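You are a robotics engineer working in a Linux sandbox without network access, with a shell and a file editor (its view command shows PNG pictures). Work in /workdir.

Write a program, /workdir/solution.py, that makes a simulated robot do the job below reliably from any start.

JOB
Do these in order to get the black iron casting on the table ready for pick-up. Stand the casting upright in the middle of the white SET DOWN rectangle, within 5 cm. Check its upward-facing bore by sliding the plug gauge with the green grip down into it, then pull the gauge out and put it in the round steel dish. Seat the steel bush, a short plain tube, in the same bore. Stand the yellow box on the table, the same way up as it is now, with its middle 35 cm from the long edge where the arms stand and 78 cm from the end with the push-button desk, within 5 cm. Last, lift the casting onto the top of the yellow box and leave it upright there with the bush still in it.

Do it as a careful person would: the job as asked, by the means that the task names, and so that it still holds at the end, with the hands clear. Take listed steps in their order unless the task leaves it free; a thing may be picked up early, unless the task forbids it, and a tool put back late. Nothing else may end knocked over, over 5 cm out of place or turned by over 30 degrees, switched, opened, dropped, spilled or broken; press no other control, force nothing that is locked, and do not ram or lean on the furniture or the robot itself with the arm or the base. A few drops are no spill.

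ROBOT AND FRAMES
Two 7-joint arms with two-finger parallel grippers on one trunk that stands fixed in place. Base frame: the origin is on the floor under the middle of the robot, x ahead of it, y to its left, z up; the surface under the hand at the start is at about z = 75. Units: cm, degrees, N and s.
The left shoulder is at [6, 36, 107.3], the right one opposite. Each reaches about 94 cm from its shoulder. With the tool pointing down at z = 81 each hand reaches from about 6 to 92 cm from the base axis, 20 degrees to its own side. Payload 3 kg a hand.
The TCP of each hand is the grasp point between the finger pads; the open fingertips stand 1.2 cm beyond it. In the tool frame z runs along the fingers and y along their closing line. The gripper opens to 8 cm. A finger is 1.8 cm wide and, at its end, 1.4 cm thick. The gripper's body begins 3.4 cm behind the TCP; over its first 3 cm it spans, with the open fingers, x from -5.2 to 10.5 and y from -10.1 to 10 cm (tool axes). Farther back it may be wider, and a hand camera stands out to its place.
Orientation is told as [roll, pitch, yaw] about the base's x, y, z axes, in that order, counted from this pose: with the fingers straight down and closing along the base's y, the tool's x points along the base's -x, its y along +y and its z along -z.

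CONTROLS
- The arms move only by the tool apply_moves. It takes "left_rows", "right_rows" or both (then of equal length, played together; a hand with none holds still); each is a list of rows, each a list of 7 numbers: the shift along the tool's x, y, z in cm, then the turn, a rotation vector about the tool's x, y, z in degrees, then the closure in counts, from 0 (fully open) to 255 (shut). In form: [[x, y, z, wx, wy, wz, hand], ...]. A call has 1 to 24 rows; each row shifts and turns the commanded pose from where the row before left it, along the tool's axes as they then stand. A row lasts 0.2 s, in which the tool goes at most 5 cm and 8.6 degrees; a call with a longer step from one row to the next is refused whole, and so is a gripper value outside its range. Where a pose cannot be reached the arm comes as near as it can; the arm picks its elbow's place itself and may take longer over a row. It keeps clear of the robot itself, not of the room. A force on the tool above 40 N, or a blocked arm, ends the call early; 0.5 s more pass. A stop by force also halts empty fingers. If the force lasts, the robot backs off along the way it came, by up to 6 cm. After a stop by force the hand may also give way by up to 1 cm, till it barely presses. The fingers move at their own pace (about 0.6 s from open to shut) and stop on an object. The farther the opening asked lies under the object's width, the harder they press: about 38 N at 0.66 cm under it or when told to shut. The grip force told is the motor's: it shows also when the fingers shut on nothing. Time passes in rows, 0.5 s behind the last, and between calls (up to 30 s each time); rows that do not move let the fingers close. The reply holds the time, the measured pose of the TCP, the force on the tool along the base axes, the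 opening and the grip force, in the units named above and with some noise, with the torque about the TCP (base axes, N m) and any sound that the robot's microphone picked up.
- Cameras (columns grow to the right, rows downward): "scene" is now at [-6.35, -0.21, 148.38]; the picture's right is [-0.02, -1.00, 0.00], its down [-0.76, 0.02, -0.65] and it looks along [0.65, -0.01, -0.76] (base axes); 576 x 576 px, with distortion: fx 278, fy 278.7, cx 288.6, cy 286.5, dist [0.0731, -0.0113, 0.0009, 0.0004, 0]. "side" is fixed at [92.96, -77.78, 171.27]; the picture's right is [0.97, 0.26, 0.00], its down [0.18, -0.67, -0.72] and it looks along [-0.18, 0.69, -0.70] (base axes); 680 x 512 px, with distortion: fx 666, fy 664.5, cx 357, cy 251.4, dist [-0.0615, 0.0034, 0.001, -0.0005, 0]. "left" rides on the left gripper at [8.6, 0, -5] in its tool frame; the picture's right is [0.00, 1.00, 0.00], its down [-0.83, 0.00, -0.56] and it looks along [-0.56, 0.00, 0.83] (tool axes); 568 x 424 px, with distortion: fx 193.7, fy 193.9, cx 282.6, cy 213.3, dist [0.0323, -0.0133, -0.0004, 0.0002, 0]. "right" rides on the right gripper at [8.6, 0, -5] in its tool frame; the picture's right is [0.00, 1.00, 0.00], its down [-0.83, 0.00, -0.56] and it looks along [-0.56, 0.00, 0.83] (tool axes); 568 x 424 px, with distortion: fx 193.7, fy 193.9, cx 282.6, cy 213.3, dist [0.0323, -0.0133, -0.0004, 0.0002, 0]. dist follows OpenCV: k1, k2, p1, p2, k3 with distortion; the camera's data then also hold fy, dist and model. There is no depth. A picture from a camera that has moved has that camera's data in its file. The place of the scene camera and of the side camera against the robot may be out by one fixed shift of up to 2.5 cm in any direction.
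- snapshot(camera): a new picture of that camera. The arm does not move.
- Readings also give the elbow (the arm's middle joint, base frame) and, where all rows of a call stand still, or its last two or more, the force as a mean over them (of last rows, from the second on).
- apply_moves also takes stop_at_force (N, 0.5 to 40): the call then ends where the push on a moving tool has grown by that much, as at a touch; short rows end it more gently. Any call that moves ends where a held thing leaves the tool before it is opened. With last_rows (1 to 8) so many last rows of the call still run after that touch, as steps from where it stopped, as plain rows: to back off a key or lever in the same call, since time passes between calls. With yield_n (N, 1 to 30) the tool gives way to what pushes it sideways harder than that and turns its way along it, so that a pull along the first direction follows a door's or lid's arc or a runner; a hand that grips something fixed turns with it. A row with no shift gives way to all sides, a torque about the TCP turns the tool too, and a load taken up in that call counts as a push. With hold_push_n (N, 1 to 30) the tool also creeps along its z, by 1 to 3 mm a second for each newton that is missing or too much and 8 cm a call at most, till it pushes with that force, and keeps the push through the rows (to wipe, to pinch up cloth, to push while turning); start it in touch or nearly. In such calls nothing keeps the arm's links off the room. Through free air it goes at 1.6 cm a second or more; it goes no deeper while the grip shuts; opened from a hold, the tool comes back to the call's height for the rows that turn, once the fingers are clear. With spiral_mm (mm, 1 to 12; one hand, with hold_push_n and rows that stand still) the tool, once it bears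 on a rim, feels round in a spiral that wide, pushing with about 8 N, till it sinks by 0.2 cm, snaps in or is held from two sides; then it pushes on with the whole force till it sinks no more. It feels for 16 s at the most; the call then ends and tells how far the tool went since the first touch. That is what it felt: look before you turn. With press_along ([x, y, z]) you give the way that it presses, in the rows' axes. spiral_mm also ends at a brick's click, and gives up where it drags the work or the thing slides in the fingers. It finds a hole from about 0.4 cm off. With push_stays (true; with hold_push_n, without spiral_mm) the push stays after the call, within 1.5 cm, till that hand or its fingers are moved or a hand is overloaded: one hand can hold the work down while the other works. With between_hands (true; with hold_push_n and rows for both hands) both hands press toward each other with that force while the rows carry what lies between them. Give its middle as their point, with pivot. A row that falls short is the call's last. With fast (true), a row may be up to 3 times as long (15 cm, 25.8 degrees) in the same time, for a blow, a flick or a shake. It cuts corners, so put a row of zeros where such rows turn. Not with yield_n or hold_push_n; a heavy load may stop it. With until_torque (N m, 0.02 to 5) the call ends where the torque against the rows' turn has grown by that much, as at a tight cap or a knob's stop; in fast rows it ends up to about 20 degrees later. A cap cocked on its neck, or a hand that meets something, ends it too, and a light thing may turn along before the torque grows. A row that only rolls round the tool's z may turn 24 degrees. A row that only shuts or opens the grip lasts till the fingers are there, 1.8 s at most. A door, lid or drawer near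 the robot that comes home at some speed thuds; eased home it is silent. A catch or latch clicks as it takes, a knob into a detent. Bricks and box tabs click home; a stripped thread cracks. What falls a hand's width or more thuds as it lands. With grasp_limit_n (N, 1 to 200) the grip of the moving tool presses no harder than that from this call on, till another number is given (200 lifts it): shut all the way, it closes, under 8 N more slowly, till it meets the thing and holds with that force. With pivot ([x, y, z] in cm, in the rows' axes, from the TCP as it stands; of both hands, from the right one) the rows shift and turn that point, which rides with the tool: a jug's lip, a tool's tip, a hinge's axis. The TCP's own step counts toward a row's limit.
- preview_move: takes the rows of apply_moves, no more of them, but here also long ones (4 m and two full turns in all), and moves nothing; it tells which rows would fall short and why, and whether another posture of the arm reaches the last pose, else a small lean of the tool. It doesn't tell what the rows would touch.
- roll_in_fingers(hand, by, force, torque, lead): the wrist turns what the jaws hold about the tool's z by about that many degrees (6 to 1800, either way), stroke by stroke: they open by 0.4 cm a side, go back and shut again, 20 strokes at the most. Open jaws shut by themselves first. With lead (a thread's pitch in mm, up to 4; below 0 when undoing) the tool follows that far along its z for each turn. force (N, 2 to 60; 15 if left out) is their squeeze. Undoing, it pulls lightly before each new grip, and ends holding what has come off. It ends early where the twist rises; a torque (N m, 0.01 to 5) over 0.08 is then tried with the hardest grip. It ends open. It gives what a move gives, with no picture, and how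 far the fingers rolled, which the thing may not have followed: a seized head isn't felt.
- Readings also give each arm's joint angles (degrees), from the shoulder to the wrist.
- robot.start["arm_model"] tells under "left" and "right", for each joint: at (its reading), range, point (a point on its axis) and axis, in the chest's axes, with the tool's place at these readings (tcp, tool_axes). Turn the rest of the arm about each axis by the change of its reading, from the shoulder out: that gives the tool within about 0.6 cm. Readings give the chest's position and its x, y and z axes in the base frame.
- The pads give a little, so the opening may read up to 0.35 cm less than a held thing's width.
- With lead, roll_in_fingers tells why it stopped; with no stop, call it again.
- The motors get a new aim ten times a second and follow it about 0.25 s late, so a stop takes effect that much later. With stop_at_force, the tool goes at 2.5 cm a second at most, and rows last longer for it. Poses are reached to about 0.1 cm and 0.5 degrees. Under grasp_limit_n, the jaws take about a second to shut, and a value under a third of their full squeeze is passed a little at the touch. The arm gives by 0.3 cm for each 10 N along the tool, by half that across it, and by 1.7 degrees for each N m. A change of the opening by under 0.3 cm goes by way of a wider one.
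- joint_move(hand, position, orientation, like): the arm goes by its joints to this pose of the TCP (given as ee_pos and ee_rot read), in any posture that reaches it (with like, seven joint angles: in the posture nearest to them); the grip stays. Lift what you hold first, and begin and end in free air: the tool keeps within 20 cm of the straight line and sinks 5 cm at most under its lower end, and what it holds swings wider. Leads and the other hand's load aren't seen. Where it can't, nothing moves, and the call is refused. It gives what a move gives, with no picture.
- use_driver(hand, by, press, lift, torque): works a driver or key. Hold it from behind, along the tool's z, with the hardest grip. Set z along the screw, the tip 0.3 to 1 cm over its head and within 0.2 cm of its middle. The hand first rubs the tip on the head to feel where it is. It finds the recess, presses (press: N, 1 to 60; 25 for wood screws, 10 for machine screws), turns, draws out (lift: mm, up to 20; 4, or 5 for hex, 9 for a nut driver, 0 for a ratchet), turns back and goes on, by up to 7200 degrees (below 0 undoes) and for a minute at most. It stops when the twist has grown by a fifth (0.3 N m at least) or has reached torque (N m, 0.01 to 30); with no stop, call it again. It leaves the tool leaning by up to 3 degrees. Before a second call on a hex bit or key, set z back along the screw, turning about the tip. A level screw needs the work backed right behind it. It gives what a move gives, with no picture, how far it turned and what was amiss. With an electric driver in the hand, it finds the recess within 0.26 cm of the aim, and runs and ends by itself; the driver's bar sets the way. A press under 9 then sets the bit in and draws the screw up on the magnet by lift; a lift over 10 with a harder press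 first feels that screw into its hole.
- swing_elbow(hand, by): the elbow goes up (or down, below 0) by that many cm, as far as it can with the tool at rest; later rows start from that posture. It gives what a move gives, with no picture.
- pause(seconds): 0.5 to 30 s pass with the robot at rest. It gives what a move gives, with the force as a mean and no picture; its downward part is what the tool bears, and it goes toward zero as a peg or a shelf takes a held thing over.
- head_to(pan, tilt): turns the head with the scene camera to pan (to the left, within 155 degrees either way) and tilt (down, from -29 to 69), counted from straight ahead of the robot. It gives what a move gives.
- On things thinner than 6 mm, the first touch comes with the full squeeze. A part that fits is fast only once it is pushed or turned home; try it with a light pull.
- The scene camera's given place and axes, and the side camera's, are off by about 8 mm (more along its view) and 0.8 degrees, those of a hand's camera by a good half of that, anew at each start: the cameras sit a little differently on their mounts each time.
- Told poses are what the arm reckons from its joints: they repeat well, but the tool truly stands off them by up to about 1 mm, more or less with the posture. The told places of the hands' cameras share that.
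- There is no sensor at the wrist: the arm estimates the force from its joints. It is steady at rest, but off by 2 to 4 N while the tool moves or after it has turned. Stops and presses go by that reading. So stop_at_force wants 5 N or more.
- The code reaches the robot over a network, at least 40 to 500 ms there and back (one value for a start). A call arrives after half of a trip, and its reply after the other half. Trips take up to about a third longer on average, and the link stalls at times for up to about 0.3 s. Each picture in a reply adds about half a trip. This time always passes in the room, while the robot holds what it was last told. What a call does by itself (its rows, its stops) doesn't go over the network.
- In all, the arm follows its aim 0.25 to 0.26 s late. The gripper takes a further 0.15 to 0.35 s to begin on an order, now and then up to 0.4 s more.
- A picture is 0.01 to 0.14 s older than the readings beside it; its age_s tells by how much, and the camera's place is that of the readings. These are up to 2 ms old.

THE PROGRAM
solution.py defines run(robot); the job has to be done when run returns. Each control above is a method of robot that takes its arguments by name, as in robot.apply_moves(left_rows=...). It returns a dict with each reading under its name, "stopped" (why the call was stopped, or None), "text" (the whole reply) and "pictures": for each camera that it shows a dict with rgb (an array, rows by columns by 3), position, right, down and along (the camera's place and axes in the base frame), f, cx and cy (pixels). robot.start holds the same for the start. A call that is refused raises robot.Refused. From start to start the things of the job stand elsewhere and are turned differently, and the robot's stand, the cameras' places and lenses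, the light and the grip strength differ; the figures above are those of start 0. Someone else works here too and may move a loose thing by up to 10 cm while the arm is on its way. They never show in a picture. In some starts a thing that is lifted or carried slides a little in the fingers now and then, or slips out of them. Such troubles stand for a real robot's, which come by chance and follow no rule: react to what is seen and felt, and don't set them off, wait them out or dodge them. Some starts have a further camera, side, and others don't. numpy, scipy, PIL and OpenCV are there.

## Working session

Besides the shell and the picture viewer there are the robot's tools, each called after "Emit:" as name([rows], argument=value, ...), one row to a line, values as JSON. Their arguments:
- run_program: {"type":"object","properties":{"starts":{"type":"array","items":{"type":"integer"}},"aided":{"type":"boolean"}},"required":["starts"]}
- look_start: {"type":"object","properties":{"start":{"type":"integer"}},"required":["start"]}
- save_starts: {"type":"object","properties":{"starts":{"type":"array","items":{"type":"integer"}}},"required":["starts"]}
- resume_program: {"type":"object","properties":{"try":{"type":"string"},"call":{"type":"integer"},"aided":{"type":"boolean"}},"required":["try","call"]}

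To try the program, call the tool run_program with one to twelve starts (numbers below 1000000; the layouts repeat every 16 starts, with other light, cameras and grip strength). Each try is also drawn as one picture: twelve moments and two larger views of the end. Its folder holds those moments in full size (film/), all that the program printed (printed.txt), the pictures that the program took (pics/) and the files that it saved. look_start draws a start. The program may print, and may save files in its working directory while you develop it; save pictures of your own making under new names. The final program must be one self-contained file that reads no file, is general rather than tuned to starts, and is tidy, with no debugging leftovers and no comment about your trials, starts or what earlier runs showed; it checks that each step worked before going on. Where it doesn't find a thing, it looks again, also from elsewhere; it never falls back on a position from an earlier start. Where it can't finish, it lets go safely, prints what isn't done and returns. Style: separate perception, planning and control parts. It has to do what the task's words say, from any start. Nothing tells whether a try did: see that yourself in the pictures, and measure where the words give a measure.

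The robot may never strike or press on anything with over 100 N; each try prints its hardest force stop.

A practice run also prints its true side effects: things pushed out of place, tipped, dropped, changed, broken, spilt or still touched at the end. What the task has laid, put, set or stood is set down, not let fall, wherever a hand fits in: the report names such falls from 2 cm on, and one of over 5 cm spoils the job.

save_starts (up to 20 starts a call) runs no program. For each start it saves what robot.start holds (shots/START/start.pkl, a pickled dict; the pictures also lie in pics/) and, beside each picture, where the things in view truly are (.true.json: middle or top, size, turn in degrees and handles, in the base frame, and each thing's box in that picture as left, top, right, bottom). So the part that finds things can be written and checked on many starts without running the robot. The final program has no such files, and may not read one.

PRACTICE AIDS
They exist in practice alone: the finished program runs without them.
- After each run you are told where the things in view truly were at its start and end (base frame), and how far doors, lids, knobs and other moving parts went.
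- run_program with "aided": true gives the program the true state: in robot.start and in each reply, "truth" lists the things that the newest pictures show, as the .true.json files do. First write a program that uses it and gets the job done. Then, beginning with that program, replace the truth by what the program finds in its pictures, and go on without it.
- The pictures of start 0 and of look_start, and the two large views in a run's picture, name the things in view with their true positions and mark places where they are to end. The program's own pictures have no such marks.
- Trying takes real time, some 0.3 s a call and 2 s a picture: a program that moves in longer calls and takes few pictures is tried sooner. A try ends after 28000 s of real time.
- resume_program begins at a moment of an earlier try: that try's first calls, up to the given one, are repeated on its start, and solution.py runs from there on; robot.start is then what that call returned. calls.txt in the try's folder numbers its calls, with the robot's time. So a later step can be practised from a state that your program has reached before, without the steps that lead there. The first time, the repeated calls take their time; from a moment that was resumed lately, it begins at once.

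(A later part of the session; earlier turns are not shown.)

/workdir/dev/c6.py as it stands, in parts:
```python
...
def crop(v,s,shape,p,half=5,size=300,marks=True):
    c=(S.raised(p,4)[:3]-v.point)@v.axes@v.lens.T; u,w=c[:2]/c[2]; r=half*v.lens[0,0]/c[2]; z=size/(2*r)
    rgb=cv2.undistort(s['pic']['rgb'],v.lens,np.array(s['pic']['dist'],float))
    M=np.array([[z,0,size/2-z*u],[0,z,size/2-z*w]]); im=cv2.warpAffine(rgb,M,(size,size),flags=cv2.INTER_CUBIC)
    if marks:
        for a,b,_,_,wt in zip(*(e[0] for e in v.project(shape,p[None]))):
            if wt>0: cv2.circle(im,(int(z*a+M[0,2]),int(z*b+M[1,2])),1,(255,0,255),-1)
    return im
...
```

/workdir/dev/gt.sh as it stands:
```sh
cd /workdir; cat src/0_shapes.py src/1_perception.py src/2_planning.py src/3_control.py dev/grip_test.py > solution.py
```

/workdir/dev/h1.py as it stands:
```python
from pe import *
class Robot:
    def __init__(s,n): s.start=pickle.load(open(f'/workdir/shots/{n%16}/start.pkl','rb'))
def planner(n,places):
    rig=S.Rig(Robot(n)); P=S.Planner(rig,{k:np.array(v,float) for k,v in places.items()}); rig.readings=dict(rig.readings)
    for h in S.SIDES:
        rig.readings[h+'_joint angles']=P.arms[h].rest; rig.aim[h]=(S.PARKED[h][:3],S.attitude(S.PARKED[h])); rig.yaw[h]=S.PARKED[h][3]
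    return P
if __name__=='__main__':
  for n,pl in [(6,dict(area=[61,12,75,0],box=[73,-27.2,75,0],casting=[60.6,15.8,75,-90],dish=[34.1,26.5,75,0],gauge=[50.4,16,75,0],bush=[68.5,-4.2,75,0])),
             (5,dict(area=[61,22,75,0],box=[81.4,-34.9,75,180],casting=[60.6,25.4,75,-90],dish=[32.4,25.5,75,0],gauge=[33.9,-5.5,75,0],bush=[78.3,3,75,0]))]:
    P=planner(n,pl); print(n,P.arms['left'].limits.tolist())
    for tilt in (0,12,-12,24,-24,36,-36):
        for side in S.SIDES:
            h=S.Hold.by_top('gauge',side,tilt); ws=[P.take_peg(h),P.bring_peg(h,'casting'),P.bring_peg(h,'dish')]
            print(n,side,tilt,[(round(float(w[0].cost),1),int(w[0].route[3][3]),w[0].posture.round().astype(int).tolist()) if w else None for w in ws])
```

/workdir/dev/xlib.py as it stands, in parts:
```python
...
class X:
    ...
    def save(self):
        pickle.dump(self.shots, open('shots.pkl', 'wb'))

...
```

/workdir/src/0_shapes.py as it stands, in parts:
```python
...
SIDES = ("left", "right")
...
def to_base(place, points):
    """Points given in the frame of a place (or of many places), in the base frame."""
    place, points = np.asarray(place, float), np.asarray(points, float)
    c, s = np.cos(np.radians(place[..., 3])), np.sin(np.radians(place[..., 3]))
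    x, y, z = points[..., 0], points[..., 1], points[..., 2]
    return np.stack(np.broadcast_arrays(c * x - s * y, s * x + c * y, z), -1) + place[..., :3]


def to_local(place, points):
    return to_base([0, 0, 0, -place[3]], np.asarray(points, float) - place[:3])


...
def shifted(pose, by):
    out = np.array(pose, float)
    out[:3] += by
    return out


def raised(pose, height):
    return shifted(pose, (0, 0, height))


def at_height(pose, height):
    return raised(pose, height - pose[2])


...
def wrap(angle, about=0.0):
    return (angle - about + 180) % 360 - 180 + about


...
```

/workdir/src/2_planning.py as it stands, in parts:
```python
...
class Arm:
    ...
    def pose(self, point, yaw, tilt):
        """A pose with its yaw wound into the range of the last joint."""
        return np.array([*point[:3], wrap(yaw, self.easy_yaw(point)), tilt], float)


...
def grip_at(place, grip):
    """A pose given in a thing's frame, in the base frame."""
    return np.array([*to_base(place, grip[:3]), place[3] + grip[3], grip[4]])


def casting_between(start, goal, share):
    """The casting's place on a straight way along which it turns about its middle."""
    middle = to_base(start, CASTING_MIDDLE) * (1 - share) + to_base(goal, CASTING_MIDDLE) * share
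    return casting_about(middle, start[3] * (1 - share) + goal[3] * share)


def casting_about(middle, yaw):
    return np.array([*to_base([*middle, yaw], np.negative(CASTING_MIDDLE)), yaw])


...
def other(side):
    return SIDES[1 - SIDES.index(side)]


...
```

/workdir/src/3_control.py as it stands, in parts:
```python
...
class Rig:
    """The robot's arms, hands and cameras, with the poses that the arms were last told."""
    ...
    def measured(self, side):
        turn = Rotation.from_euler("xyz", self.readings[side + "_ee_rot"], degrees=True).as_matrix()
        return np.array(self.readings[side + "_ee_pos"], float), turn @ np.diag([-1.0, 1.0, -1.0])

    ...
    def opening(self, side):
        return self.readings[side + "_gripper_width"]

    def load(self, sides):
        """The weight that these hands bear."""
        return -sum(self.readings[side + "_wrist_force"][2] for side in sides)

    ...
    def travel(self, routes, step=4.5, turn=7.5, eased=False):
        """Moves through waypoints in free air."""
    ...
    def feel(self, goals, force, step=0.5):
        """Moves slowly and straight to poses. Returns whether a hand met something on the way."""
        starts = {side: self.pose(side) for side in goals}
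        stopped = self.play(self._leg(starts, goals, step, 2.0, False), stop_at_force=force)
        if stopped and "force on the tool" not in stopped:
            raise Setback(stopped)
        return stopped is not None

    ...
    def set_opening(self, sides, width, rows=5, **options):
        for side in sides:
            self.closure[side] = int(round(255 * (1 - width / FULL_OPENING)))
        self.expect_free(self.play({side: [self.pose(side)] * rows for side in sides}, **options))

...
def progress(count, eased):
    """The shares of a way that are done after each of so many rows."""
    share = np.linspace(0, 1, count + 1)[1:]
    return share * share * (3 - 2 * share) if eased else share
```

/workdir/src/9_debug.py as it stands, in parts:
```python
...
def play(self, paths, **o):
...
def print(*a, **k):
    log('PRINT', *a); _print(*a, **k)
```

```bash
cd /workdir; ls runs/040_start107/pics | head -8; tail -22 runs/040_start107/calls.txt | cut -c1-220; ls runs/034_start107; ls runs/034_start107/pics | head -70 | tr '\n' ' '; sed -n 1,140p src/1_perception.py
```

```text
069_right.json
069_right.png
081_right.json
081_right.png
086_right.json
086_right.png
098_right.json
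098_right.png
114 165.6 s pause
115 169.5 s apply_moves
116 170.3 s apply_moves
117 172.4 s apply_moves
118 174.6 s apply_moves
119 176.2 s pause
120 176.2 s snapshot
121 177.8 s apply_moves
122 180.2 s apply_moves
123 181.5 s apply_moves
124 181.6 s snapshot
125 182.9 s apply_moves
126 185.2 s apply_moves
127 186.8 s pause
128 190.8 s apply_moves
129 191.5 s apply_moves
130 193.7 s apply_moves
131 195.8 s apply_moves
132 197.4 s pause
133 197.4 s snapshot
134 199.2 s apply_moves
135 200.8 s apply_moves
calls.txt
film
film.png
log.txt
pics
printed.txt
shots.pkl
solution.py
000_left.json 000_left.png 000_right.json 000_right.png 000_scene.json 000_scene.png 000_side.json 000_side.png 001_scene.json 001_scene.png 011_left.json 011_left.png 015_left.json 015_left.png 018_left.json 018_left.png 022_left.json 022_left.png 029_right.json 029_right.png 033_right.json 033_right.png 036_right.json 036_right.png 040_right.json 040_right.png 043_right.json 043_right.png 047_right.json 047_right.png 059_left.json 059_left.png 060_right.json 060_right.png 063_left.json 063_left.png 064_right.json 064_right.png 095_left.json 095_left.png 099_left.json 099_left.png 107_left.json 107_left.png 109_left.json 109_left.png 116_left.json 116_left.png 128_left.json 128_left.png 139_left.json 139_left.png 142_left.json 142_left.png 152_left.json 152_left.png 154_left.json 154_left.png 163_left.json 163_left.png 181_right.json 181_right.png 184_right.json 184_right.png 192_right.json 192_right.png 205_right.json 205_right.png 209_right.json 209_right.png 
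# ======================================================================================================
# Perception
# ======================================================================================================
# Each thing is known by an outline: short pieces of its edges, in its own frame. Places are rated by how
# well the gradients of some pictures agree with the outline there, and the best of them are then fitted
# to the edges themselves.

LIGHT, GREEN, YELLOW, ANY = range(4)  # what is stronger on one side of an edge; ANY is light on either side
SHADES = np.array([(0.3, 0.5, 0.2), (-0.8, 0.8, 0), (0.3, 0.3, -0.6)], np.float32)  # from the logarithms of R, G, B
FULL_SHADES = np.array([9, 0.4, 0.7], np.float32)
FAINT = 0.035  # a gradient that counts as half an edge
UP, FRONT = (0, 0, 1), (1, 0, 0)
FINGER_ROW = 0.655  # under this share of its height, a hand's picture shows the hand


def pieces(points, tangents, facing, shade):
    """Rows of an outline. A piece shows from the side that it faces, and then has the shade to its left."""
    tangents = tangents / np.linalg.norm(tangents, axis=-1, keepdims=True)
    return np.column_stack([points, *(np.broadcast_to(each, points.shape) for each in (tangents, facing)),
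                            np.full(len(points), shade)]).astype(np.float32)


def chain(corners, shade, spacing, facing=UP):
    corners, rows = np.array(corners, float), []
    for start, end in zip(corners, corners[1:]):
        count = max(1, round(np.linalg.norm(end - start) / spacing))
        rows.append(pieces(start + np.outer((np.arange(count) + 0.5) / count, end - start), end - start, facing, shade))
    return np.vstack(rows)


def wall_edges(corners, shade, spacing, side):
    """Edges that show from their left (side 1) or from their right (side -1) alone."""
    rows = chain(corners, shade, spacing)
    rows[:, 6:9] = side * np.cross(UP, rows[:, 3:6])
    return rows


def oblong(x0, x1, y0, y1, z):
    return [(x0, y0, z), (x1, y0, z), (x1, y1, z), (x0, y1, z), (x0, y0, z)]


def arc(height, radius, shade, count, span=360, facing=UP, centre=(0, 0)):
    """A level arc about the x axis, with the shade inside; with a span under 0, outside."""
    turn = np.radians(span * ((np.arange(count) + 0.5) / count - 0.5))
    out = np.column_stack([np.cos(turn), np.sin(turn), 0 * turn])
    return pieces((*centre, height) + radius * out, np.sign(span) * np.cross(UP, out), facing, shade)


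def flanks(radius, low, high, shade, spacing, facing=FRONT):
    """The two sides of a cylinder, whose front is always turned to the camera."""
    return np.vstack([chain([(0, radius, low), (0, radius, high)], shade, spacing, facing),
                      chain([(0, -radius, high), (0, -radius, low)], shade, spacing, facing)])


def box_outline():
    """The bright top with its notch, and the yellow walls against what lies behind them."""
    top = [(x, y, BOX_TOP) for x, y in ((-6.5, -12.4), (7.7, -12.4), (7.7, 12.4), (-6.5, 12.4), (-6.5, 10.3),
                                        (-3.5, 10.3), (-3.5, 2.9), (-6.5, 2.9), (-6.5, -12.4))]
    rows = [chain(top, LIGHT, 1.2), wall_edges(oblong(-6.5, 7.7, -12.4, 12.4, 0), YELLOW, 1.8, -1)]
    corners, rise = np.array(oblong(-7.7, 7.7, -12.4, 12.4, 0)), (0, 0, BOX_TOP - 1)
    for start, end in zip(corners, corners[1:]):
        outward = np.cross(end - start, UP)
        rows += [chain([start + rise, start], YELLOW, 3, outward), chain([end, end + rise], YELLOW, 3, outward)]
    return rows


def casting_outline():
    """The bright ring round the bore, the white pad, the washer, and the dark body against what lies behind it."""
    base = [(-3.7, -4.3, 0), (-3.7, 5.3, 0), (10.7, 5.3, 0), (10.7, -1.2, 0), (7.4, -4.3, 0), (-3.7, -4.3, 0)]
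    crest = [(-1.0, 5.2, 9.9), (1.6, 5.2, 9.8), (5.2, 5.2, 6.2), (8.2, 5.2, 6.1), (8.6, 5.2, 4.5), (10.7, 5.2, 4.4),
             (10.7, -1.2, 4.2), (7.4, -4.3, 4.9)]
    return [arc(BORE_TOP, 2.17, LIGHT, 36), arc(BORE_TOP, 1.55, ANY, 12), arc(2.0, 1.03, LIGHT, 10, centre=(6, 0.4)),
            chain(oblong(2.27, 6.55, -4.08, -2.95, BORE_TOP), LIGHT, 0.35), wall_edges(base, LIGHT, 1.3, 1),
            wall_edges(crest, LIGHT, 1.0, -1), wall_edges([(2.2, -4.3, 4.9), (-3.4, -4.3, 4.9)], LIGHT, 1.0, -1)]


def gauge_outline():
    """The steel head and plug, and the green grip as far as the head does not hide it."""
    steel = [arc(10.4, 1.55, ANY, 16), flanks(1.55, 9.4, 10.4, ANY, 0.5), arc(9.4, 1.55, ANY, 4, 160, FRONT),
             flanks(1.5, 0, 2.6, ANY, 1.3), arc(2.6, 1.5, ANY, 4, 200, FRONT), arc(0, 1.5, ANY, 4, 160, FRONT)]
    grip = [flanks(0.88, z, z + 0.9, GREEN, 0.2, (8.6 - z, 0, -1.25)) for z in np.arange(2.6, 7.5, 0.9)]
    return steel + grip + [arc(9.0, 1.55, GREEN, 6, -50, FRONT), arc(2.6, 0.95, GREEN, 6, 140, (6, 0, -0.6))]


def collar_outline():
    """The red collar under the gauge's head. It tells the two ends of a lying gauge apart."""
    return [flanks(-1.0, 8.6, 9.4, GREEN, 0.1), arc(8.55, 0.95, GREEN, 8, -120, FRONT),
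            arc(9.4, 1.0, GREEN, 12, 120, FRONT)]


OUTLINES = {name: np.vstack(rows) for name, rows in {
    "area": [chain(oblong(-10.8, 10.8, -21, 21, 0), LIGHT, 1.2),
             chain(oblong(-10, 10, -20.2, 20.2, 0)[::-1], LIGHT, 1.2)],
    # From the corner at the push-button desk: the long edge, the end and the dark strip along the end.
    "table": [chain([(0, 0, 0), (0, -100, 0)], ANY, 2.5), chain([(0, 0, 0), (28, 0, 0)], ANY, 0.8),
              chain([(0, -4.6, 0), (28, -4.6, 0)], ANY, 0.8)],
    "box": box_outline(),
    "casting": casting_outline(),
    "ring": [arc(BORE_TOP, 2.17, LIGHT, 24)],
    "dish": [arc(DISH_RIM, 7.5, ANY, 40), arc(DISH_FLOOR, 6.25, ANY, 32)],
    "gauge": gauge_outline(),
    "lying gauge": gauge_outline() + collar_outline(),
    "bush": [arc(5.2, 0.48, LIGHT, 8, -360), arc(5.2, 0.73, LIGHT, 12), arc(5.2, 1.2, LIGHT, 16, -360),
             flanks(1.4, 0, 5.2, ANY, 0.65), arc(0, 1.4, ANY, 6, 160, FRONT)],
    "lying bush": [flanks(1.4, 0, 5.2, ANY, 0.45), arc(0, 1.4, ANY, 10, 160, FRONT), arc(5.2, 1.4, ANY, 10, 160, FRONT),
                   arc(5.2, 1.25, LIGHT, 12, -360, (-0.4, 0, 1))]}.items()}
# For each thing: the step and the turn of the grid on which it is sought, and the least evidence for it
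# in a close look and in a survey.
SEARCHES = {"box": (3.0, 12, 0.36, 0.45), "casting": (0.4, 6, 0.2, 0.65), "dish": (0.9, 0, 0.32, 0.7),
            "gauge": (0.6, 0, 0.18, 0.45), "bush": (0.3, 0, 0.36, 0.5),
            "lying gauge": (0.9, 15, 0.2, 0.45), "lying bush": (0.8, 18, 0.25, 0.5)}
BEYOND_DOUBT = 0.2  # evidence this far over the least needs no closer look


def frames(shape, places, eye):
    """The origins and axes of an outline at many places. Round things turn their front to the eye."""
    origins, heading = places[:, :3], to_base(places[:, :4] * (0, 0, 0, 1), FRONT)
    spine, name = np.broadcast_to(UP, origins.shape), shape.split()[-1]
    if shape != name:
        nearer_end = np.where(((eye - origins) * heading).sum(1, keepdims=True) > 0, 1, -1)
        spine = heading * (nearer_end if name == "bush" else -1)
        origins = origins + (0, 0, PEGS[name].width / 2) - spine * PEGS[name].length / 2
    if name in PEGS:
        heading = np.cross(spine, np.cross(eye - origins, spine)) + 1e-6
        heading /= np.linalg.norm(heading, axis=1, keepdims=True)
    return origins, np.stack([heading, np.cross(spine, heading), spine], 2)


class View:
    """A picture, freed of distortion, and the camera that took it."""

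    def __init__(self, camera, picture, error):
        self.camera = camera
        self.lens = np.array([[picture["f"], 0, picture["cx"]], [0, picture["fy"], picture["cy"]], [0, 0, 1]])
        self.told_point = np.array(picture["position"], float)
        self.told_axes = Rotation.from_matrix(np.array([picture[axis] for axis in ("right", "down", "along")]).T)
        self.mount(error)
        rgb = picture["rgb"].astype(np.float32)
        flat = cv2.undistort(np.dstack([rgb, np.ones_like(rgb[..., 0])]), self.lens, np.array(picture["dist"], float))
```

```bash
cd /workdir; python -c "
from PIL import Image
ims=[Image.open(f'runs/034_start107/pics/{n}.png').convert('RGB') for n in ('059_left','060_right','063_left','064_right')]
import numpy as np
out=Image.new('RGB',(1500,1100))
for i,im in enumerate(ims):
    a=np.asarray(im).astype(float)/255; a=(a**0.55*255).astype('uint8'); im=Image.fromarray(a).crop((134,90,434,310)).resize((750,550),Image.LANCZOS)
    out.paste(im,((i%2)*750,(i//2)*550))
out.save('v/a.png')"
```

```text
(no output)
```

View /workdir/v/a.png

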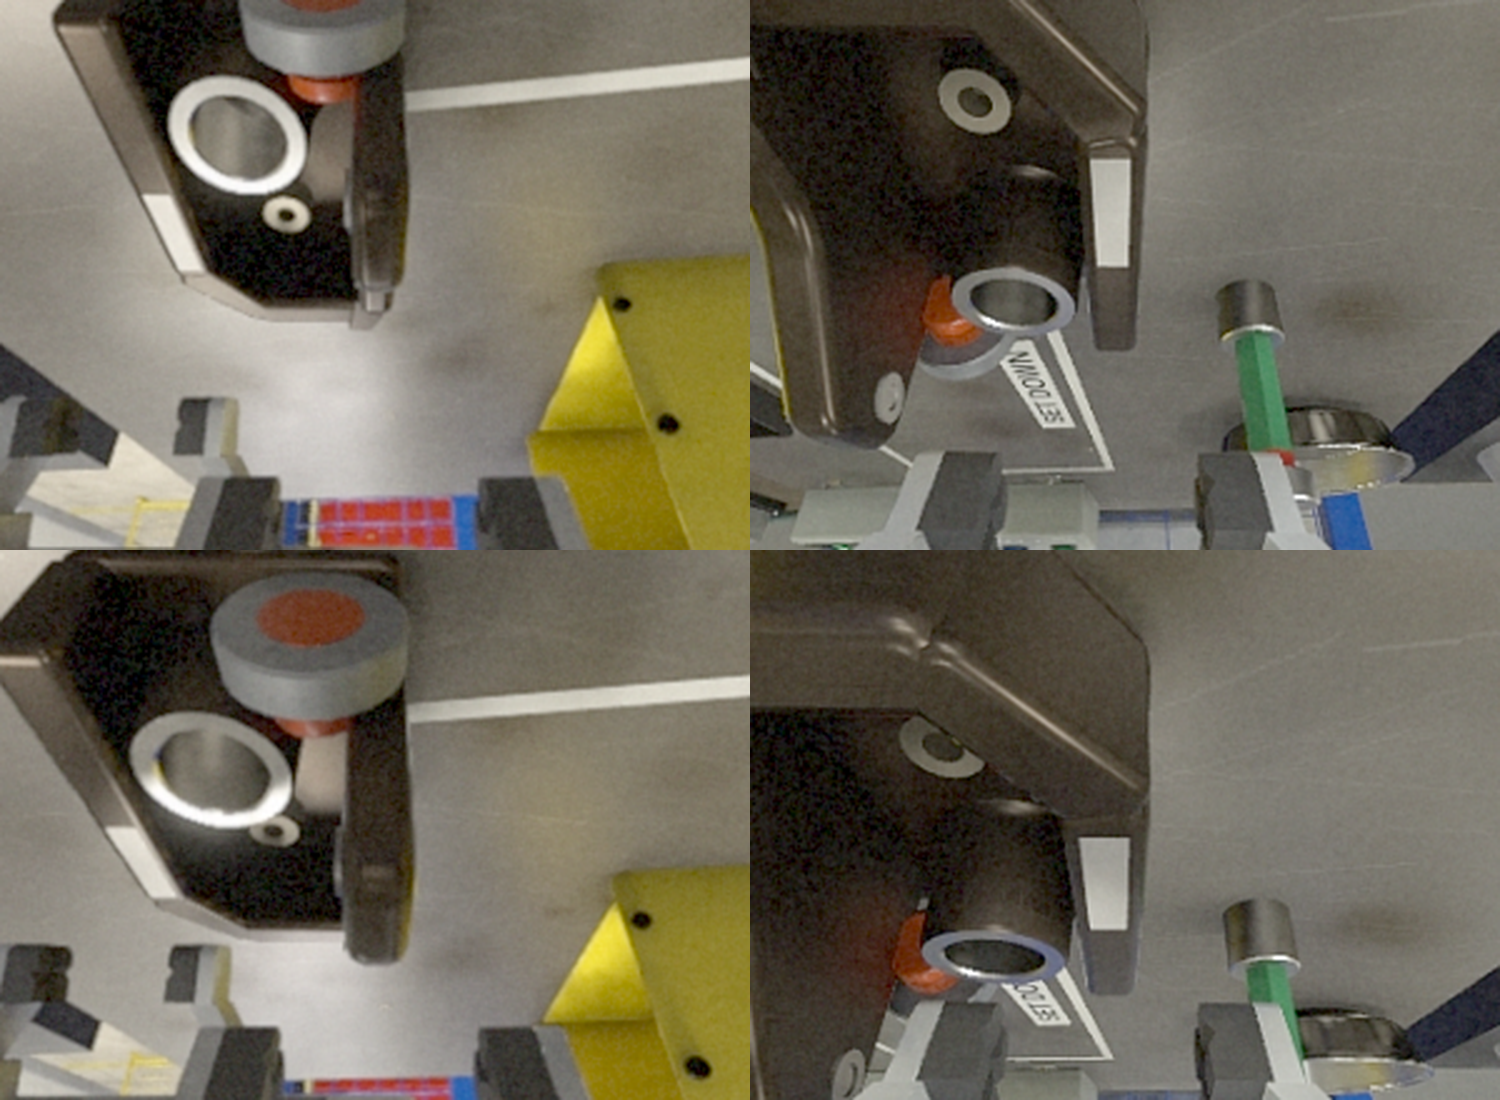

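```bash
cd /workdir; cat > dev/grip_test.py <<'EOF'

def run(robot):
    rig=Rig(robot); rig.closure=dict.fromkeys(SIDES,134)
    def truth():
        T={}
        for cam in ('right','left'):
            T.update({t['name']:t for t in robot.snapshot(camera=cam).get('truth',[])})
            if 'iron casting' in T: break
        return T['iron casting'],T.get('bore')
    def place():
        c,b=truth(); p=casting_about([*c['centre'][:2],75],c['yaw'])
        return p
    yaw0={h:rig.pose(h)[3] for h in SIDES}
    T=max(SIDES,key=lambda h:rig.pose(h)[2]); ORDER=(other(T),T)
    for tall,low,limit in CONFIGS:
        p=place(); poses={}
        for h,g in ((T,(tall[0],4.5,tall[1],0,tall[2])),(other(T),(low[0],-3.5,low[1],180,low[2]))):
            q=grip_at(p,np.array(g,float)); q[3]=wrap(q[3],yaw0[h]); poses[h]=q
        try:
            rig.travel({h:[raised(poses[h],4)] for h in SIDES},step=1.5)
            if rig.feel(poses,9): print('met')
            for lim in (7,limit):
                rig.set_opening(SIDES,0,rows=8,grasp_limit_n=lim)
                rig.travel({h:[shifted(rig.pose(h),rig.aim[h][1][:,1]*(rig.aim[h][1][:,1]@(rig.measured(h)[0]-rig.aim[h][0])))] for h in SIDES})
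            z0={h:rig.measured(h)[0][2] for h in SIDES}; f0={h:rig.load([h]) for h in SIDES}; g=[(rig.opening(h),round(rig.readings[h+'_finger_force'])) for h in ORDER]
            s=rig.play({h:[raised(rig.pose(h),LIFT*d) for d in progress(8,True)] for h in SIDES})
            c,b=truth(); rise=np.mean([rig.measured(h)[0][2]-z0[h] for h in ORDER])
            out=[tall,low,g,'slip %.1f'%(rise-(c['centre'][2]-79.9)),'tilt',c['tilt']]
            if not s:
                s=rig.play({h:[shifted(rig.pose(h),(0,6*d,0)) for d in (*progress(5,True),*(1-progress(5,True)))]+[rig.pose(h)]*14 for h in SIDES})
                c,b=truth(); rise=np.mean([rig.measured(h)[0][2]-z0[h] for h in ORDER])
                out+=['-> %.1f'%(rise-(c['centre'][2]-79.9)),c['tilt']]
            print(*out,'low/tall %.0f %.0f'%tuple(rig.load([h])-f0[h] for h in ORDER),(s or '')[11:45])
            rig.feel({h:raised(rig.pose(h),-LIFT) for h in SIDES},12)
        except Setback as e: print(str(e)[:70])
        for _ in range(3):
            try:
                rig.set_opening(SIDES,3.4,grasp_limit_n=200)
                rig.travel({h:[raised(poses[h],4)] for h in SIDES},step=1.5); break
            except Setback as e: print('  opening:',str(e)[:70])
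LIFT=2.2
CONFIGS=[(t,l,g) for g in (19,16,14) for t,l in (((-0.3,8.4,28),(5,4.2,22)),((0.8,8.4,28),(4.6,4.2,22)),((1.5,8.4,28),(5,4.2,22)),((1.5,8.4,28),(4.6,4.2,22)),((2.2,8.0,28),(4.6,4.2,28)))]
EOF
bash dev/gt.sh
```

```text
(no output)
```

Emit:
resume_program(try="034_start107", call=56, aided=true)

```text
start 107: the program ran to its end; ended at 351 s after 189 calls; force stops 5, the hardest at 40 N; side effects: none; picture: runs/041_start107/film.png
truly, at the start (base frame, cm): iron casting middle [49.4, -5.0, 79.9], turned -96.0 degrees; fixture table set-down area top [61.0, 17.0, 75.0], turned -180.0 degrees; plug gauge middle [39.8, 5.9, 80.2], turned 63.0 degrees; bore top [49.4, -1.5, 76.2], turned -96.0 degrees; steel parts dish middle [33.2, 25.6, 77.1], turned 96.0 degrees; steel bush middle [76.1, 1.4, 77.6], turned -154.0 degrees; yellow box middle [73.0, -27.2, 85.8], turned 0.0 degrees; fixture table top [83.0, 3.0, 75.0], turned -180.0 degrees
truly, at the end (base frame, cm): iron casting middle [50.1, 17.6, 79.9], turned -97.0 degrees; fixture table set-down area top [61.0, 17.0, 75.0], turned -180.0 degrees; plug gauge middle [38.9, 12.3, 76.6], turned 13.0 degrees; bore top [50.1, 21.1, 76.2], turned -97.0 degrees; steel parts dish middle [33.2, 25.6, 77.1], turned 96.0 degrees; steel bush middle [76.1, 1.4, 77.6], turned -154.0 degrees; yellow box middle [73.0, -27.2, 85.8], turned 0.0 degrees; fixture table top [83.0, 3.0, 75.0], turned -180.0 degrees; outer green start button middle [57.5, 48.7, 81.8], slid to -0.0 (shut 0.0, open 0.4); bush tray middle [82.5, 12.3, 76.1], turned -180.0 degrees; blue reset button middle [63.5, 48.7, 81.8], slid to -0.0 (shut 0.0, open 0.4); red emergency stop middle [70.5, 48.7, 83.6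], slid to 0.0 (shut 0.0, open 0.8); sponge middle [86.5, 0.3, 76.6]; power switch middle [77.5, 48.7, 82.4], turned to 90.0 degrees (shut 0.0, open 90.0); washer middle [75.0, -12.7, 75.1], turned -180.0 degrees; spanner middle [83.5, -7.0, 75.4], turned -177.0 degrees
truly, parts that move: outer green start button slides from 0 (shut) to 4 (open) mm: -0 at the start, -0 to -0 on the way, -0 at the end; blue reset button slides from 0 (shut) to 4 (open) mm: -0 at the start, -0 to -0 on the way, -0 at the end; red emergency stop slides from 0 (shut) to 8 (open) mm: 0 at the start, 0 to 0 on the way, 0 at the end; power switch turns from 0 (shut) to 90 (open) degrees: 90 at the start, 90 to 90 on the way, 90 at the end
(-0.3, 8.4, 28) (5, 4.2, 22) [(1.9, 18), (1.6, 18)] slip 0.7 tilt 4 -> 2.2 0 low/tall -1 6 row 4 (left hand): the force on th
(0.8, 8.4, 28) (4.6, 4.2, 22) [(1.9, 18), (1.6, 18)] slip 0.2 tilt 0 -> 2.3 0 low/tall -2 4 row 7 (right hand): the held thing
(1.5, 8.4, 28) (5, 4.2, 22) [(1.9, 18), (1.6, 19)] slip 0.1 tilt 0 -> 2.2 0 low/tall 8 12 row 14 (right hand): the force on 
  opening: stopped in row 1 (left hand): the force on the tool passed its limit a
(1.5, 8.4, 28) (4.6, 4.2, 22) [(1.9, 19), (1.6, 19)] slip 0.2 tilt 0 -> 2.8 0 low/tall -0 5 row 12 (right hand): the held thin
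(2.2, 8.0, 28) (4.6, 4.2, 28) [(1.9, 18), (1.6, 18)] slip 0.1 tilt 0 -> 0.5 1 low/tall 15 18 
(-0.3, 8.4, 28) (5, 4.2, 22) [(1.9, 16), (1.6, 16)] slip 1.3 tilt 3 -> 2.5 0 low/tall 3 5 row 9 (right hand): the held thing
(0.8, 8.4, 28) (4.6, 4.2, 22) [(1.9, 16), (1.6, 15)] slip 1.5 tilt 2 -> 2.4 0 low/tall 0 -0 row 4 (right hand): the held thing
(1.5, 8.4, 28) (5, 4.2, 22) [(1.91, 16), (1.6, 16)] slip 2.0 tilt 0 -> 2.1 0 low/tall 1 -1 row 1 (right hand): the held thing
(1.5, 8.4, 28) (4.6, 4.2, 22) [(1.9, 15), (1.6, 15)] slip 1.8 tilt 0 -> 2.3 0 low/tall -0 -1 row 3 (right hand): the held thing
(2.2, 8.0, 28) (4.6, 4.2, 28) [(1.9, 15), (1.6, 15)] slip 1.0 tilt 0 -> 2.4 0 low/tall -0 1 row 5 (right hand): the held thing
stopped in row 5 (left hand): the arm was blocked (forearm on somethin
  opening: stopped in row 1 (left hand): the arm was blocked (forearm on somethin
  opening: stopped in row 1 (left hand): the arm was blocked (forearm on somethin
(0.8, 8.4, 28) (4.6, 4.2, 22) [(1.9, 13), (1.6, 12)] slip 2.2 tilt 0 -> 2.2 0 low/tall 1 2 row 1 (right hand): the held thing
(1.5, 8.4, 28) (5, 4.2, 22) [(1.9, 12), (1.6, 12)] slip 2.0 tilt 0 -> 2.2 0 low/tall 3 3 row 2 (right hand): the held thing
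(1.5, 8.4, 28) (4.6, 4.2, 22) [(1.9, 13), (1.6, 12)] slip 1.9 tilt 0 -> 2.1 0 low/tall 0 2 row 4 (left hand): the arm was blo
(2.2, 8.0, 28) (4.6, 4.2, 28) [(1.9, 12), (1.6, 12)] slip 2.2 tilt 0 low/tall 0 1 row 8 (right hand): the held thing
stopped in row 1 (right hand): the held thing left the tool; the comma
```

```bash
cd /workdir; cat > dev/grip_test.py <<'EOF'

def run(robot):
    rig=Rig(robot); rig.closure=dict.fromkeys(SIDES,134)
    def truth():
        T={}
        for cam in ('right','left'):
            T.update({t['name']:t for t in robot.snapshot(camera=cam).get('truth',[])})
            if 'iron casting' in T: break
        return T['iron casting'],T.get('bore')
    def place():
        c,b=truth(); p=casting_about([*c['centre'][:2],75],c['yaw'])
        return p
    yaw0={h:rig.pose(h)[3] for h in SIDES}; home=place()
    T=max(SIDES,key=lambda h:rig.pose(h)[2]); ORDER=(other(T),T)
    for tall,low,limit,moves in CONFIGS:
        p=place(); poses={}; grips={}
        for h,g in ((T,(tall[0],4.5,tall[1],0,tall[2])),(other(T),(low[0],-3.5,low[1],180,low[2]))):
            q=grip_at(p,np.array(g,float)); q[3]=wrap(q[3],yaw0[h]); poses[h]=q
        try:
            rig.travel({h:[raised(poses[h],4)] for h in SIDES},step=1.5)
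            if rig.feel(poses,9): print('met')
            for lim in (7,limit):
                rig.set_opening(SIDES,0,rows=8,grasp_limit_n=lim)
                rig.travel({h:[shifted(rig.pose(h),rig.aim[h][1][:,1]*(rig.aim[h][1][:,1]@(rig.measured(h)[0]-rig.aim[h][0])))] for h in SIDES})
            grips={h:np.array([*to_local(p,rig.pose(h)[:3]),rig.pose(h)[3]-p[3],rig.pose(h)[4]]) for h in SIDES}
            z0={h:rig.measured(h)[0][2] for h in SIDES}; f0={h:rig.load([h]) for h in SIDES}; g=[round(rig.readings[h+'_finger_force']) for h in ORDER]
            out=[tall,low,g]; here=p
            for d,rows in [((*(p-home)[:2],LIFT,p[3]-home[3]),8)]+moves:
                goal=home+d
                s=rig.play({h:[grip_at(casting_between(here,goal,k),grips[h]) for k in progress(rows,True)] for h in SIDES}); here=goal
                c,b=truth(); rise=np.mean([rig.measured(h)[0][2]-z0[h] for h in ORDER])
                out+=['| %.1f/%d'%(rise-(c['centre'][2]-79.9),c['tilt'])]
                if s: break
            print(*out,(s or '')[11:45])
            rig.feel({h:at_height(rig.pose(h),z0[h]) for h in SIDES},12)
        except Setback as e: print(str(e)[:70])
        for _ in range(3):
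            try:
                rig.set_opening(SIDES,3.4,grasp_limit_n=200)
                rig.travel({h:[raised(rig.pose(h),4)] for h in SIDES},step=1.5); break
            except Setback as e: print('  opening:',str(e)[:70])
LIFT=2.2
L=LIFT
def wig(n): return [((0,0,L,0),24),((0,5,L,0),n),((0,0,L,0),n),((5,0,L,0),n),((0,0,L,0),n),((0,0,L,15),n),((0,0,L,0),n),((0,0,L+4,0),n),((0,0,L,0),n)]
CONFIGS=[(t,l,19,wig(n)) for n in (24,12,7) for t,l in (((1.5,8.4,28),(4.6,4.2,22)),((2.2,8.0,28),(4.6,4.2,28)))]
EOF
bash dev/gt.sh
```

```text
(no output)
```

Emit:
resume_program(try="034_start107", call=56, aided=true)

```text
start 107: the program ran to its end; ended at 230 s after 97 calls; force stops 5, the hardest at 40 N; side effects: none; picture: runs/042_start107/film.png
truly, at the start (base frame, cm): iron casting middle [49.4, -5.0, 79.9], turned -96.0 degrees; fixture table set-down area top [61.0, 17.0, 75.0], turned -180.0 degrees; plug gauge middle [39.8, 5.9, 80.2], turned 63.0 degrees; bore top [49.4, -1.5, 76.2], turned -96.0 degrees; steel parts dish middle [33.2, 25.6, 77.1], turned 96.0 degrees; steel bush middle [76.1, 1.4, 77.6], turned -154.0 degrees; yellow box middle [73.0, -27.2, 85.8], turned 0.0 degrees; fixture table top [83.0, 3.0, 75.0], turned -180.0 degrees
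truly, at the end (base frame, cm): iron casting middle [52.1, -4.9, 79.9], turned -97.0 degrees; fixture table set-down area top [61.0, 17.0, 75.0], turned -180.0 degrees; plug gauge middle [39.8, 5.9, 80.2], turned 63.0 degrees; bore top [52.1, -1.4, 76.2], turned -97.0 degrees; steel parts dish middle [33.2, 25.6, 77.1], turned 96.0 degrees; steel bush middle [76.1, 1.4, 77.6], turned -154.0 degrees; yellow box middle [73.0, -27.2, 85.8], turned 0.0 degrees; fixture table top [83.0, 3.0, 75.0], turned -180.0 degrees; washer middle [75.0, -12.7, 75.1], turned -180.0 degrees; spanner middle [83.5, -7.0, 75.4], turned -177.0 degrees; marker pen middle [85.5, -12.2, 75.9], turned 176.0 degrees; sponge middle [86.5, 0.3, 76.6]; bush tray middle [82.5, 12.3, 76.1], turned -180.0 degrees; nut middle [97.0, -5.7, 75.4], turned -170.0 degrees
(1.5, 8.4, 28) (4.6, 4.2, 22) [18, 18] | 0.1/0 | 0.1/0 | 0.3/0 | 2.9/0 row 16 (right hand): the held thin
(2.2, 8.0, 28) (4.6, 4.2, 28) [19, 18] | -0.0/0 | 1.3/1 row 8 (right hand): the force on t
  opening: stopped in row 1 (right hand): the force on the tool passed its limit 
(1.5, 8.4, 28) (4.6, 4.2, 22) [19, 18] | 0.0/1 | 0.3/2 | 0.5/2 | 2.9/0 row 8 (right hand): the held thing
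(2.2, 8.0, 28) (4.6, 4.2, 28) [19, 19] | 0.1/1 | 0.5/1 | 2.3/0 row 9 (right hand): the held thing
(1.5, 8.4, 28) (4.6, 4.2, 22) [19, 19] | 0.1/1 | 2.5/0 row 24 (right hand): the held thin
  opening: stopped in row 2 (left hand): the force on the tool passed its limit a
(2.2, 8.0, 28) (4.6, 4.2, 28) [19, 19] | 0.1/0 | 0.1/0 | 0.3/1 | 1.2/1 | 2.7/0 row 5 (left hand): the force on th
```

```bash
cd /workdir; python - <<'EOF'
import re,glob,numpy as np,collections
D=collections.defaultdict(list)
for f in glob.glob('runs/*/log.txt'):
    n=int(f.split('start')[1].split('/')[0])
    for l in open(f):
        if 'move_casting' in l:
            D[n]+=[int(b) for a,b in re.findall(r"'w', ([\d.]+), (\d+)",l) if 1.4<float(a)<2.1]
print(sorted((round(float(np.mean(v)),1),n) for n,v in D.items() if v))
EOF
python - <<'EOF'
import json,glob
f=sorted(glob.glob('/workdir/shots/0/*.true.json')+glob.glob('/workdir/shots/0/pics/*.true.json'))[0]
d=json.load(open(f)); d=d if isinstance(d,list) else d.get('things',d)
for t in d:
    if 'cast' in t['name'] or 'bore' in t['name']: print(t)
EOF
```

```text
[(19.7, 105), (21.9, 5), (22.7, 8), (22.8, 42), (23.0, 19), (23.1, 102), (23.6, 17), (23.8, 7), (25.4, 1), (25.7, 3), (25.8, 13), (25.8, 29), (26.7, 101), (26.8, 104), (27.0, 9), (27.1, 100), (28.2, 26), (28.4, 2), (29.3, 14), (30.0, 107), (32.0, 11), (32.1, 103), (32.4, 44), (33.0, 6), (34.9, 4), (37.1, 33), (37.7, 0), (38.8, 18), (39.0, 106), (40.9, 28), (41.4, 15), (41.9, 10), (42.0, 20), (42.4, 12)]
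{'name': 'iron casting', 'centre': [43.8, -7.3, 79.9], 'size': [15.0, 10.0, 9.9], 'yaw': -53.0, 'tilt': 0, 'foot_top_z': [75.0, 84.9], 'box': [94, -29, 197, 85]}
{'name': 'bore', 'top': [41.4, -4.7, 76.2], 'size': [3.1, 3.1], 'yaw': -53.0}
```

```bash
cd /workdir; cp dev/grip_test.py dev/grip_test_wig.py; cat > dev/grip_test.py <<'EOF'

def run(robot):
    rig=Rig(robot); rig.closure=dict.fromkeys(SIDES,134)
    def truth():
        T={}
        for cam in ('right','left'):
            T.update({t['name']:t for t in robot.snapshot(camera=cam).get('truth',[])})
            if 'iron casting' in T: break
        return T['iron casting'],T.get('bore')
    def place():
        c,b=truth(); p=casting_about([*c['centre'][:2],75],c['yaw'])
        return p
    yaw0={h:rig.pose(h)[3] for h in SIDES}; home=place()
    T=max(SIDES,key=lambda h:rig.pose(h)[2]); Lo=other(T); ORDER=(Lo,T)
    p=place(); poses={}
    for h,g in ((T,(3.5,4.5,5.6,0,28)),(Lo,(4.6,-3.5,4.2,180,28))):
        if h==T: g=(1.5,4.5,8.2,0,28)
        q=grip_at(p,np.array(g,float)); q[3]=wrap(q[3],yaw0[h]); poses[h]=q
    rig.travel({h:[raised(poses[h],4)] for h in SIDES},step=1.5)
    if rig.feel(poses,9): print('met')
    for lim in (7,12):
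        rig.set_opening(SIDES,0,rows=8,grasp_limit_n=lim)
        rig.travel({h:[shifted(rig.pose(h),rig.aim[h][1][:,1]*(rig.aim[h][1][:,1]@(rig.measured(h)[0]-rig.aim[h][0])))] for h in SIDES})
    ey=to_base([0,0,0,p[3]],(0,1,0))
    for i in range(9):
        s=rig.play({h:[shifted(rig.pose(h),ey*(0.1 if h==Lo else -0.1))]*5 for h in SIDES}); r=rig.readings
        print(i,[(round(float(np.dot(r[h+'_wrist_force'],ey)),1),rig.opening(h),round(r[h+'_finger_force'])) for h in ORDER],(s or '')[:50])
    rig.set_opening(SIDES,4.5,grasp_limit_n=200)
EOF
bash dev/gt.sh
```

```text
(no output)
```

Emit:
resume_program(try="034_start107", call=56, aided=true)

```text
start 107: the program ran to its end; ended at 103 s after 17 calls; force stops 0; side effects: none; picture: runs/043_start107/film.png
truly, at the start (base frame, cm): iron casting middle [49.4, -5.0, 79.9], turned -96.0 degrees; fixture table set-down area top [61.0, 17.0, 75.0], turned -180.0 degrees; plug gauge middle [39.8, 5.9, 80.2], turned 63.0 degrees; bore top [49.4, -1.5, 76.2], turned -96.0 degrees; steel parts dish middle [33.2, 25.6, 77.1], turned 96.0 degrees; steel bush middle [76.1, 1.4, 77.6], turned -154.0 degrees; yellow box middle [73.0, -27.2, 85.8], turned 0.0 degrees; fixture table top [83.0, 3.0, 75.0], turned -180.0 degrees
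truly, at the end (base frame, cm): iron casting middle [49.6, -4.9, 79.9], turned -95.0 degrees; fixture table set-down area top [61.0, 17.0, 75.0], turned -180.0 degrees; plug gauge middle [39.8, 5.9, 80.2], turned 63.0 degrees; bore top [49.5, -1.4, 76.2], turned -95.0 degrees; steel parts dish middle [33.2, 25.6, 77.1], turned 96.0 degrees; steel bush middle [76.1, 1.4, 77.6], turned -154.0 degrees; yellow box middle [73.0, -27.2, 85.8], turned 0.0 degrees; fixture table top [83.0, 3.0, 75.0], turned -180.0 degrees; washer middle [75.0, -12.7, 75.1], turned -180.0 degrees; spanner middle [83.5, -7.0, 75.4], turned -177.0 degrees; marker pen middle [85.5, -12.2, 75.9], turned 176.0 degrees; bush tray middle [82.5, 12.3, 76.1], turned -180.0 degrees; sponge middle [86.5, 0.3, 76.6]; nut middle [97.0, -5.7, 75.4], turned -170.0 degrees
0 [(-2.1, 1.9, 13), (1.7, 1.61, 12)] 
1 [(-4.6, 1.9, 12), (5.5, 1.61, 12)] 
2 [(-7.5, 1.9, 12), (7.6, 1.6, 13)] 
3 [(-10.2, 1.9, 13), (10.2, 1.6, 12)] 
4 [(-12.6, 1.9, 13), (13.1, 1.61, 12)] 
5 [(-14.9, 1.9, 13), (14.4, 1.61, 13)] 
6 [(-17.0, 1.9, 13), (17.7, 1.61, 13)] 
7 [(-19.4, 1.91, 13), (19.5, 1.62, 13)] 
8 [(-21.9, 1.91, 13), (22.2, 1.62, 13)]
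```

```bash
cd /workdir; cat dev/pe.py; cat dev/e1.py; cat dev/e2.py; head -c 600 dev/layouts.json
```

```text
"""offline harness for perception"""
import sys, types, numpy as np, cv2, time
from data import *
np.set_printoptions(precision=2, suppress=True, linewidth=200)
src = ''.join(open('/workdir/src/' + f).read() for f in ('0_shapes.py', '1_perception.py', '2_planning.py', '3_control.py', '4_job.py'))
S = types.ModuleType('S'); sys.modules['S'] = S; exec(compile(src, 'S', 'exec'), S.__dict__)
TRUE = {"casting": "iron casting", "gauge": "plug gauge", "bush": "steel bush", "dish": "steel parts dish", "box": "yellow box", "area": "fixture table set-down area"}
def true_place(name, truths):
    T = {t['name']: t for tr in truths for t in tr}; t = T.get(TRUE[name])
    if t is None: return None
    if name == 'area': return np.array([*t['top'], 0.])
    if t['tilt'] > 5: return np.array([*t['centre'], t['yaw'], t['tilt']])
    p = np.array([*t['centre'][:2], t['foot_top_z'][0], t['yaw']], float)
    levels = 75 + np.array([0, 21.6, 1.2, 1.4, 22.8]); l = levels[np.abs(levels - p[2]).argmin()]
    if abs(l - p[2]) < 0.35: p[2] = l
    if name == 'casting':
        p = S.casting_about(p[:3], p[3])
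        if 'bore' in T: p[:2] = T['bore']['top'][:2]
    return p
from h1 import *
import json,sys,collections
LAY={int(k):v for k,v in json.load(open('layouts.json')).items()}
BASE=S.lattice(np.linspace(-4,11,7),np.linspace(-4.7,5.4,5),(0.5,))
def area_spots(P):
    middle=P.places['area'][:3]; t=P.arms['right'].shoulder-middle; t=np.array([*t[:2],0])/np.hypot(*t[:2])
    return [(middle+off*t,yaw+flip,off/2+abs(yaw-90)/100) for off in (0,2.5) for yaw in (60,90,120) for flip in (0,180)]
def box_spots(P):
    box=P.places['box']; along=S.to_base([0,0,0,box[3]],(0,1,0)); along=along*np.sign(along@(P.arms['left'].shoulder-box[:3])); top=S.to_base(box,S.BOX_TOP_MIDDLE)
    return [(top+off*along,box[3]+90+turn+flip,off/2+abs(turn)/30) for off in (0,2.5) for turn in (0,-30,30,-60,60,90) for flip in (0,180)]
def sample(rng,kind):
    while True:
        n=int(rng.integers(16)); P=planner(n,LAY[n]); pl=P.places; m=S.to_base(pl['casting'],S.CASTING_MIDDLE); yaw=pl['casting'][3]
        if kind=='moved':
            a=rng.uniform(0,6.3); m=m+rng.uniform(4,10)*np.array([np.cos(a),np.sin(a),0]); yaw+=rng.uniform(-15,15)
        elif kind=='drop1':
            m=m+(pl['area'][:3]-m)*rng.uniform()**3+(*rng.normal(0,6,2),0); yaw+=rng.normal(0,40)
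        else:
            pl['box'][:2]=pl['area'][:2]+(-1,-37); pl['gauge']=S.raised(pl['dish'],1.4)
            m=pl['area'][:3]+(0,-25*rng.uniform()**3,0)+(*rng.normal(0,5,2),0); yaw=rng.choice([90,-90])+rng.normal(0,40)
        pl['casting']=S.casting_about(m,yaw); pts=S.to_base(pl['casting'],BASE)
        if kind=='drop2': pl['bush']=S.raised(pl['casting'],1.2)
        g={k:S.gap_to(k,v,pts).min() for k,v in pl.items() if k!='casting' and k not in P.cargo()}
        g['area']+=10*(g['area']>0.4)
        if min(g.values())>0.5 and pts[:,0].min()>pl['area'][0]-35:
            k=min(g,key=g.get); return n,P,(box_spots if kind=='drop2' else area_spots)(P),k,round(float(g[k]),1)
def classify(P,spots):
    movable=[k for k in (*S.PEGS,'box') if P.places[k][2]==75==P.places['casting'][2]==spots[0][0][2]]
    cs=P.casting_carries(spots,movable)
    if not cs: return 'none'
    if not cs[0].blockers: return 'direct'
    for i,c in enumerate(cs[:12]):
        if all(P.places_aside(k,c) for k in c.blockers): return 'aside' if i==0 else 'later'
    return 'noaside '+' '.join(cs[0].blockers)
if __name__=='__main__':
    kind=sys.argv[1]; rng=np.random.default_rng(1); t0=time.time(); res=[]
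    while time.time()-t0<float(sys.argv[2]):
        n,P,spots,k,g=sample(rng,kind); res.append((classify(P,spots),n,k,g,P.places['casting'].round()[[0,1,3]].tolist()))
    print(kind,len(res),collections.Counter(r[0] for r in res))
    for r in [r for r in res if r[0][:2]=='no'][:14]: print('  ',r)
from e1 import *
kind=sys.argv[1]; rng=np.random.default_rng(1); t0=time.time(); res=[]; bad=[]
while time.time()-t0<float(sys.argv[2]):
    n,P,spots,k,g=sample(rng,kind); c=P.workable(spots); r='ok'
    if not c:
        t1=time.time(); goal=P.open_place(spots); r='drag' if goal is not None else 'FAIL'
        sl=P.slides('casting',goal)[0] if goal is not None else None
        print(r,n,k,g,P.places['casting'].round()[[0,1,3]],goal,sl and (sl[1],sl[2],round(sl[0].cost,1)),'%.0fs'%(time.time()-t1),flush=True)
    res.append(r)
print(kind,collections.Counter(res))
{"0": {"area": [66.0, 12.0, 75.0, 0.0], "box": [83.9, -29.7, 75.0, 89.0], "casting": [41.4, -4.7, 75.0, -53.0], "dish": [43.7, 25.0, 75.0, 170.0], "gauge": [46.2, 7.0, 75.0, 77.0], "bush": [57.4, -18.4, 75.0, 65.0]}, "1": {"area": [66.0, 12.0, 75.0, 0.0], "box": [78.0, -32.6, 75.0, 0.0], "casting": [54.1, -20.4, 75.0, -111.0], "dish": [41.0, 28.8, 75.0, -31.0], "gauge": [45.0, 11.5, 75.0, 77.0], "bush": [75.6, -13.7, 75.0, 36.0]}, "2": {"area": [66.0, 12.0, 75.0, 0.0], "box": [83.0, -36.9, 75.0, 2.0], "casting": [55.1, -11.4, 75.0, 166.0], "dish": [45.5, 31.0, 75.0, -124.0], "gauge": [49.6, 17
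```

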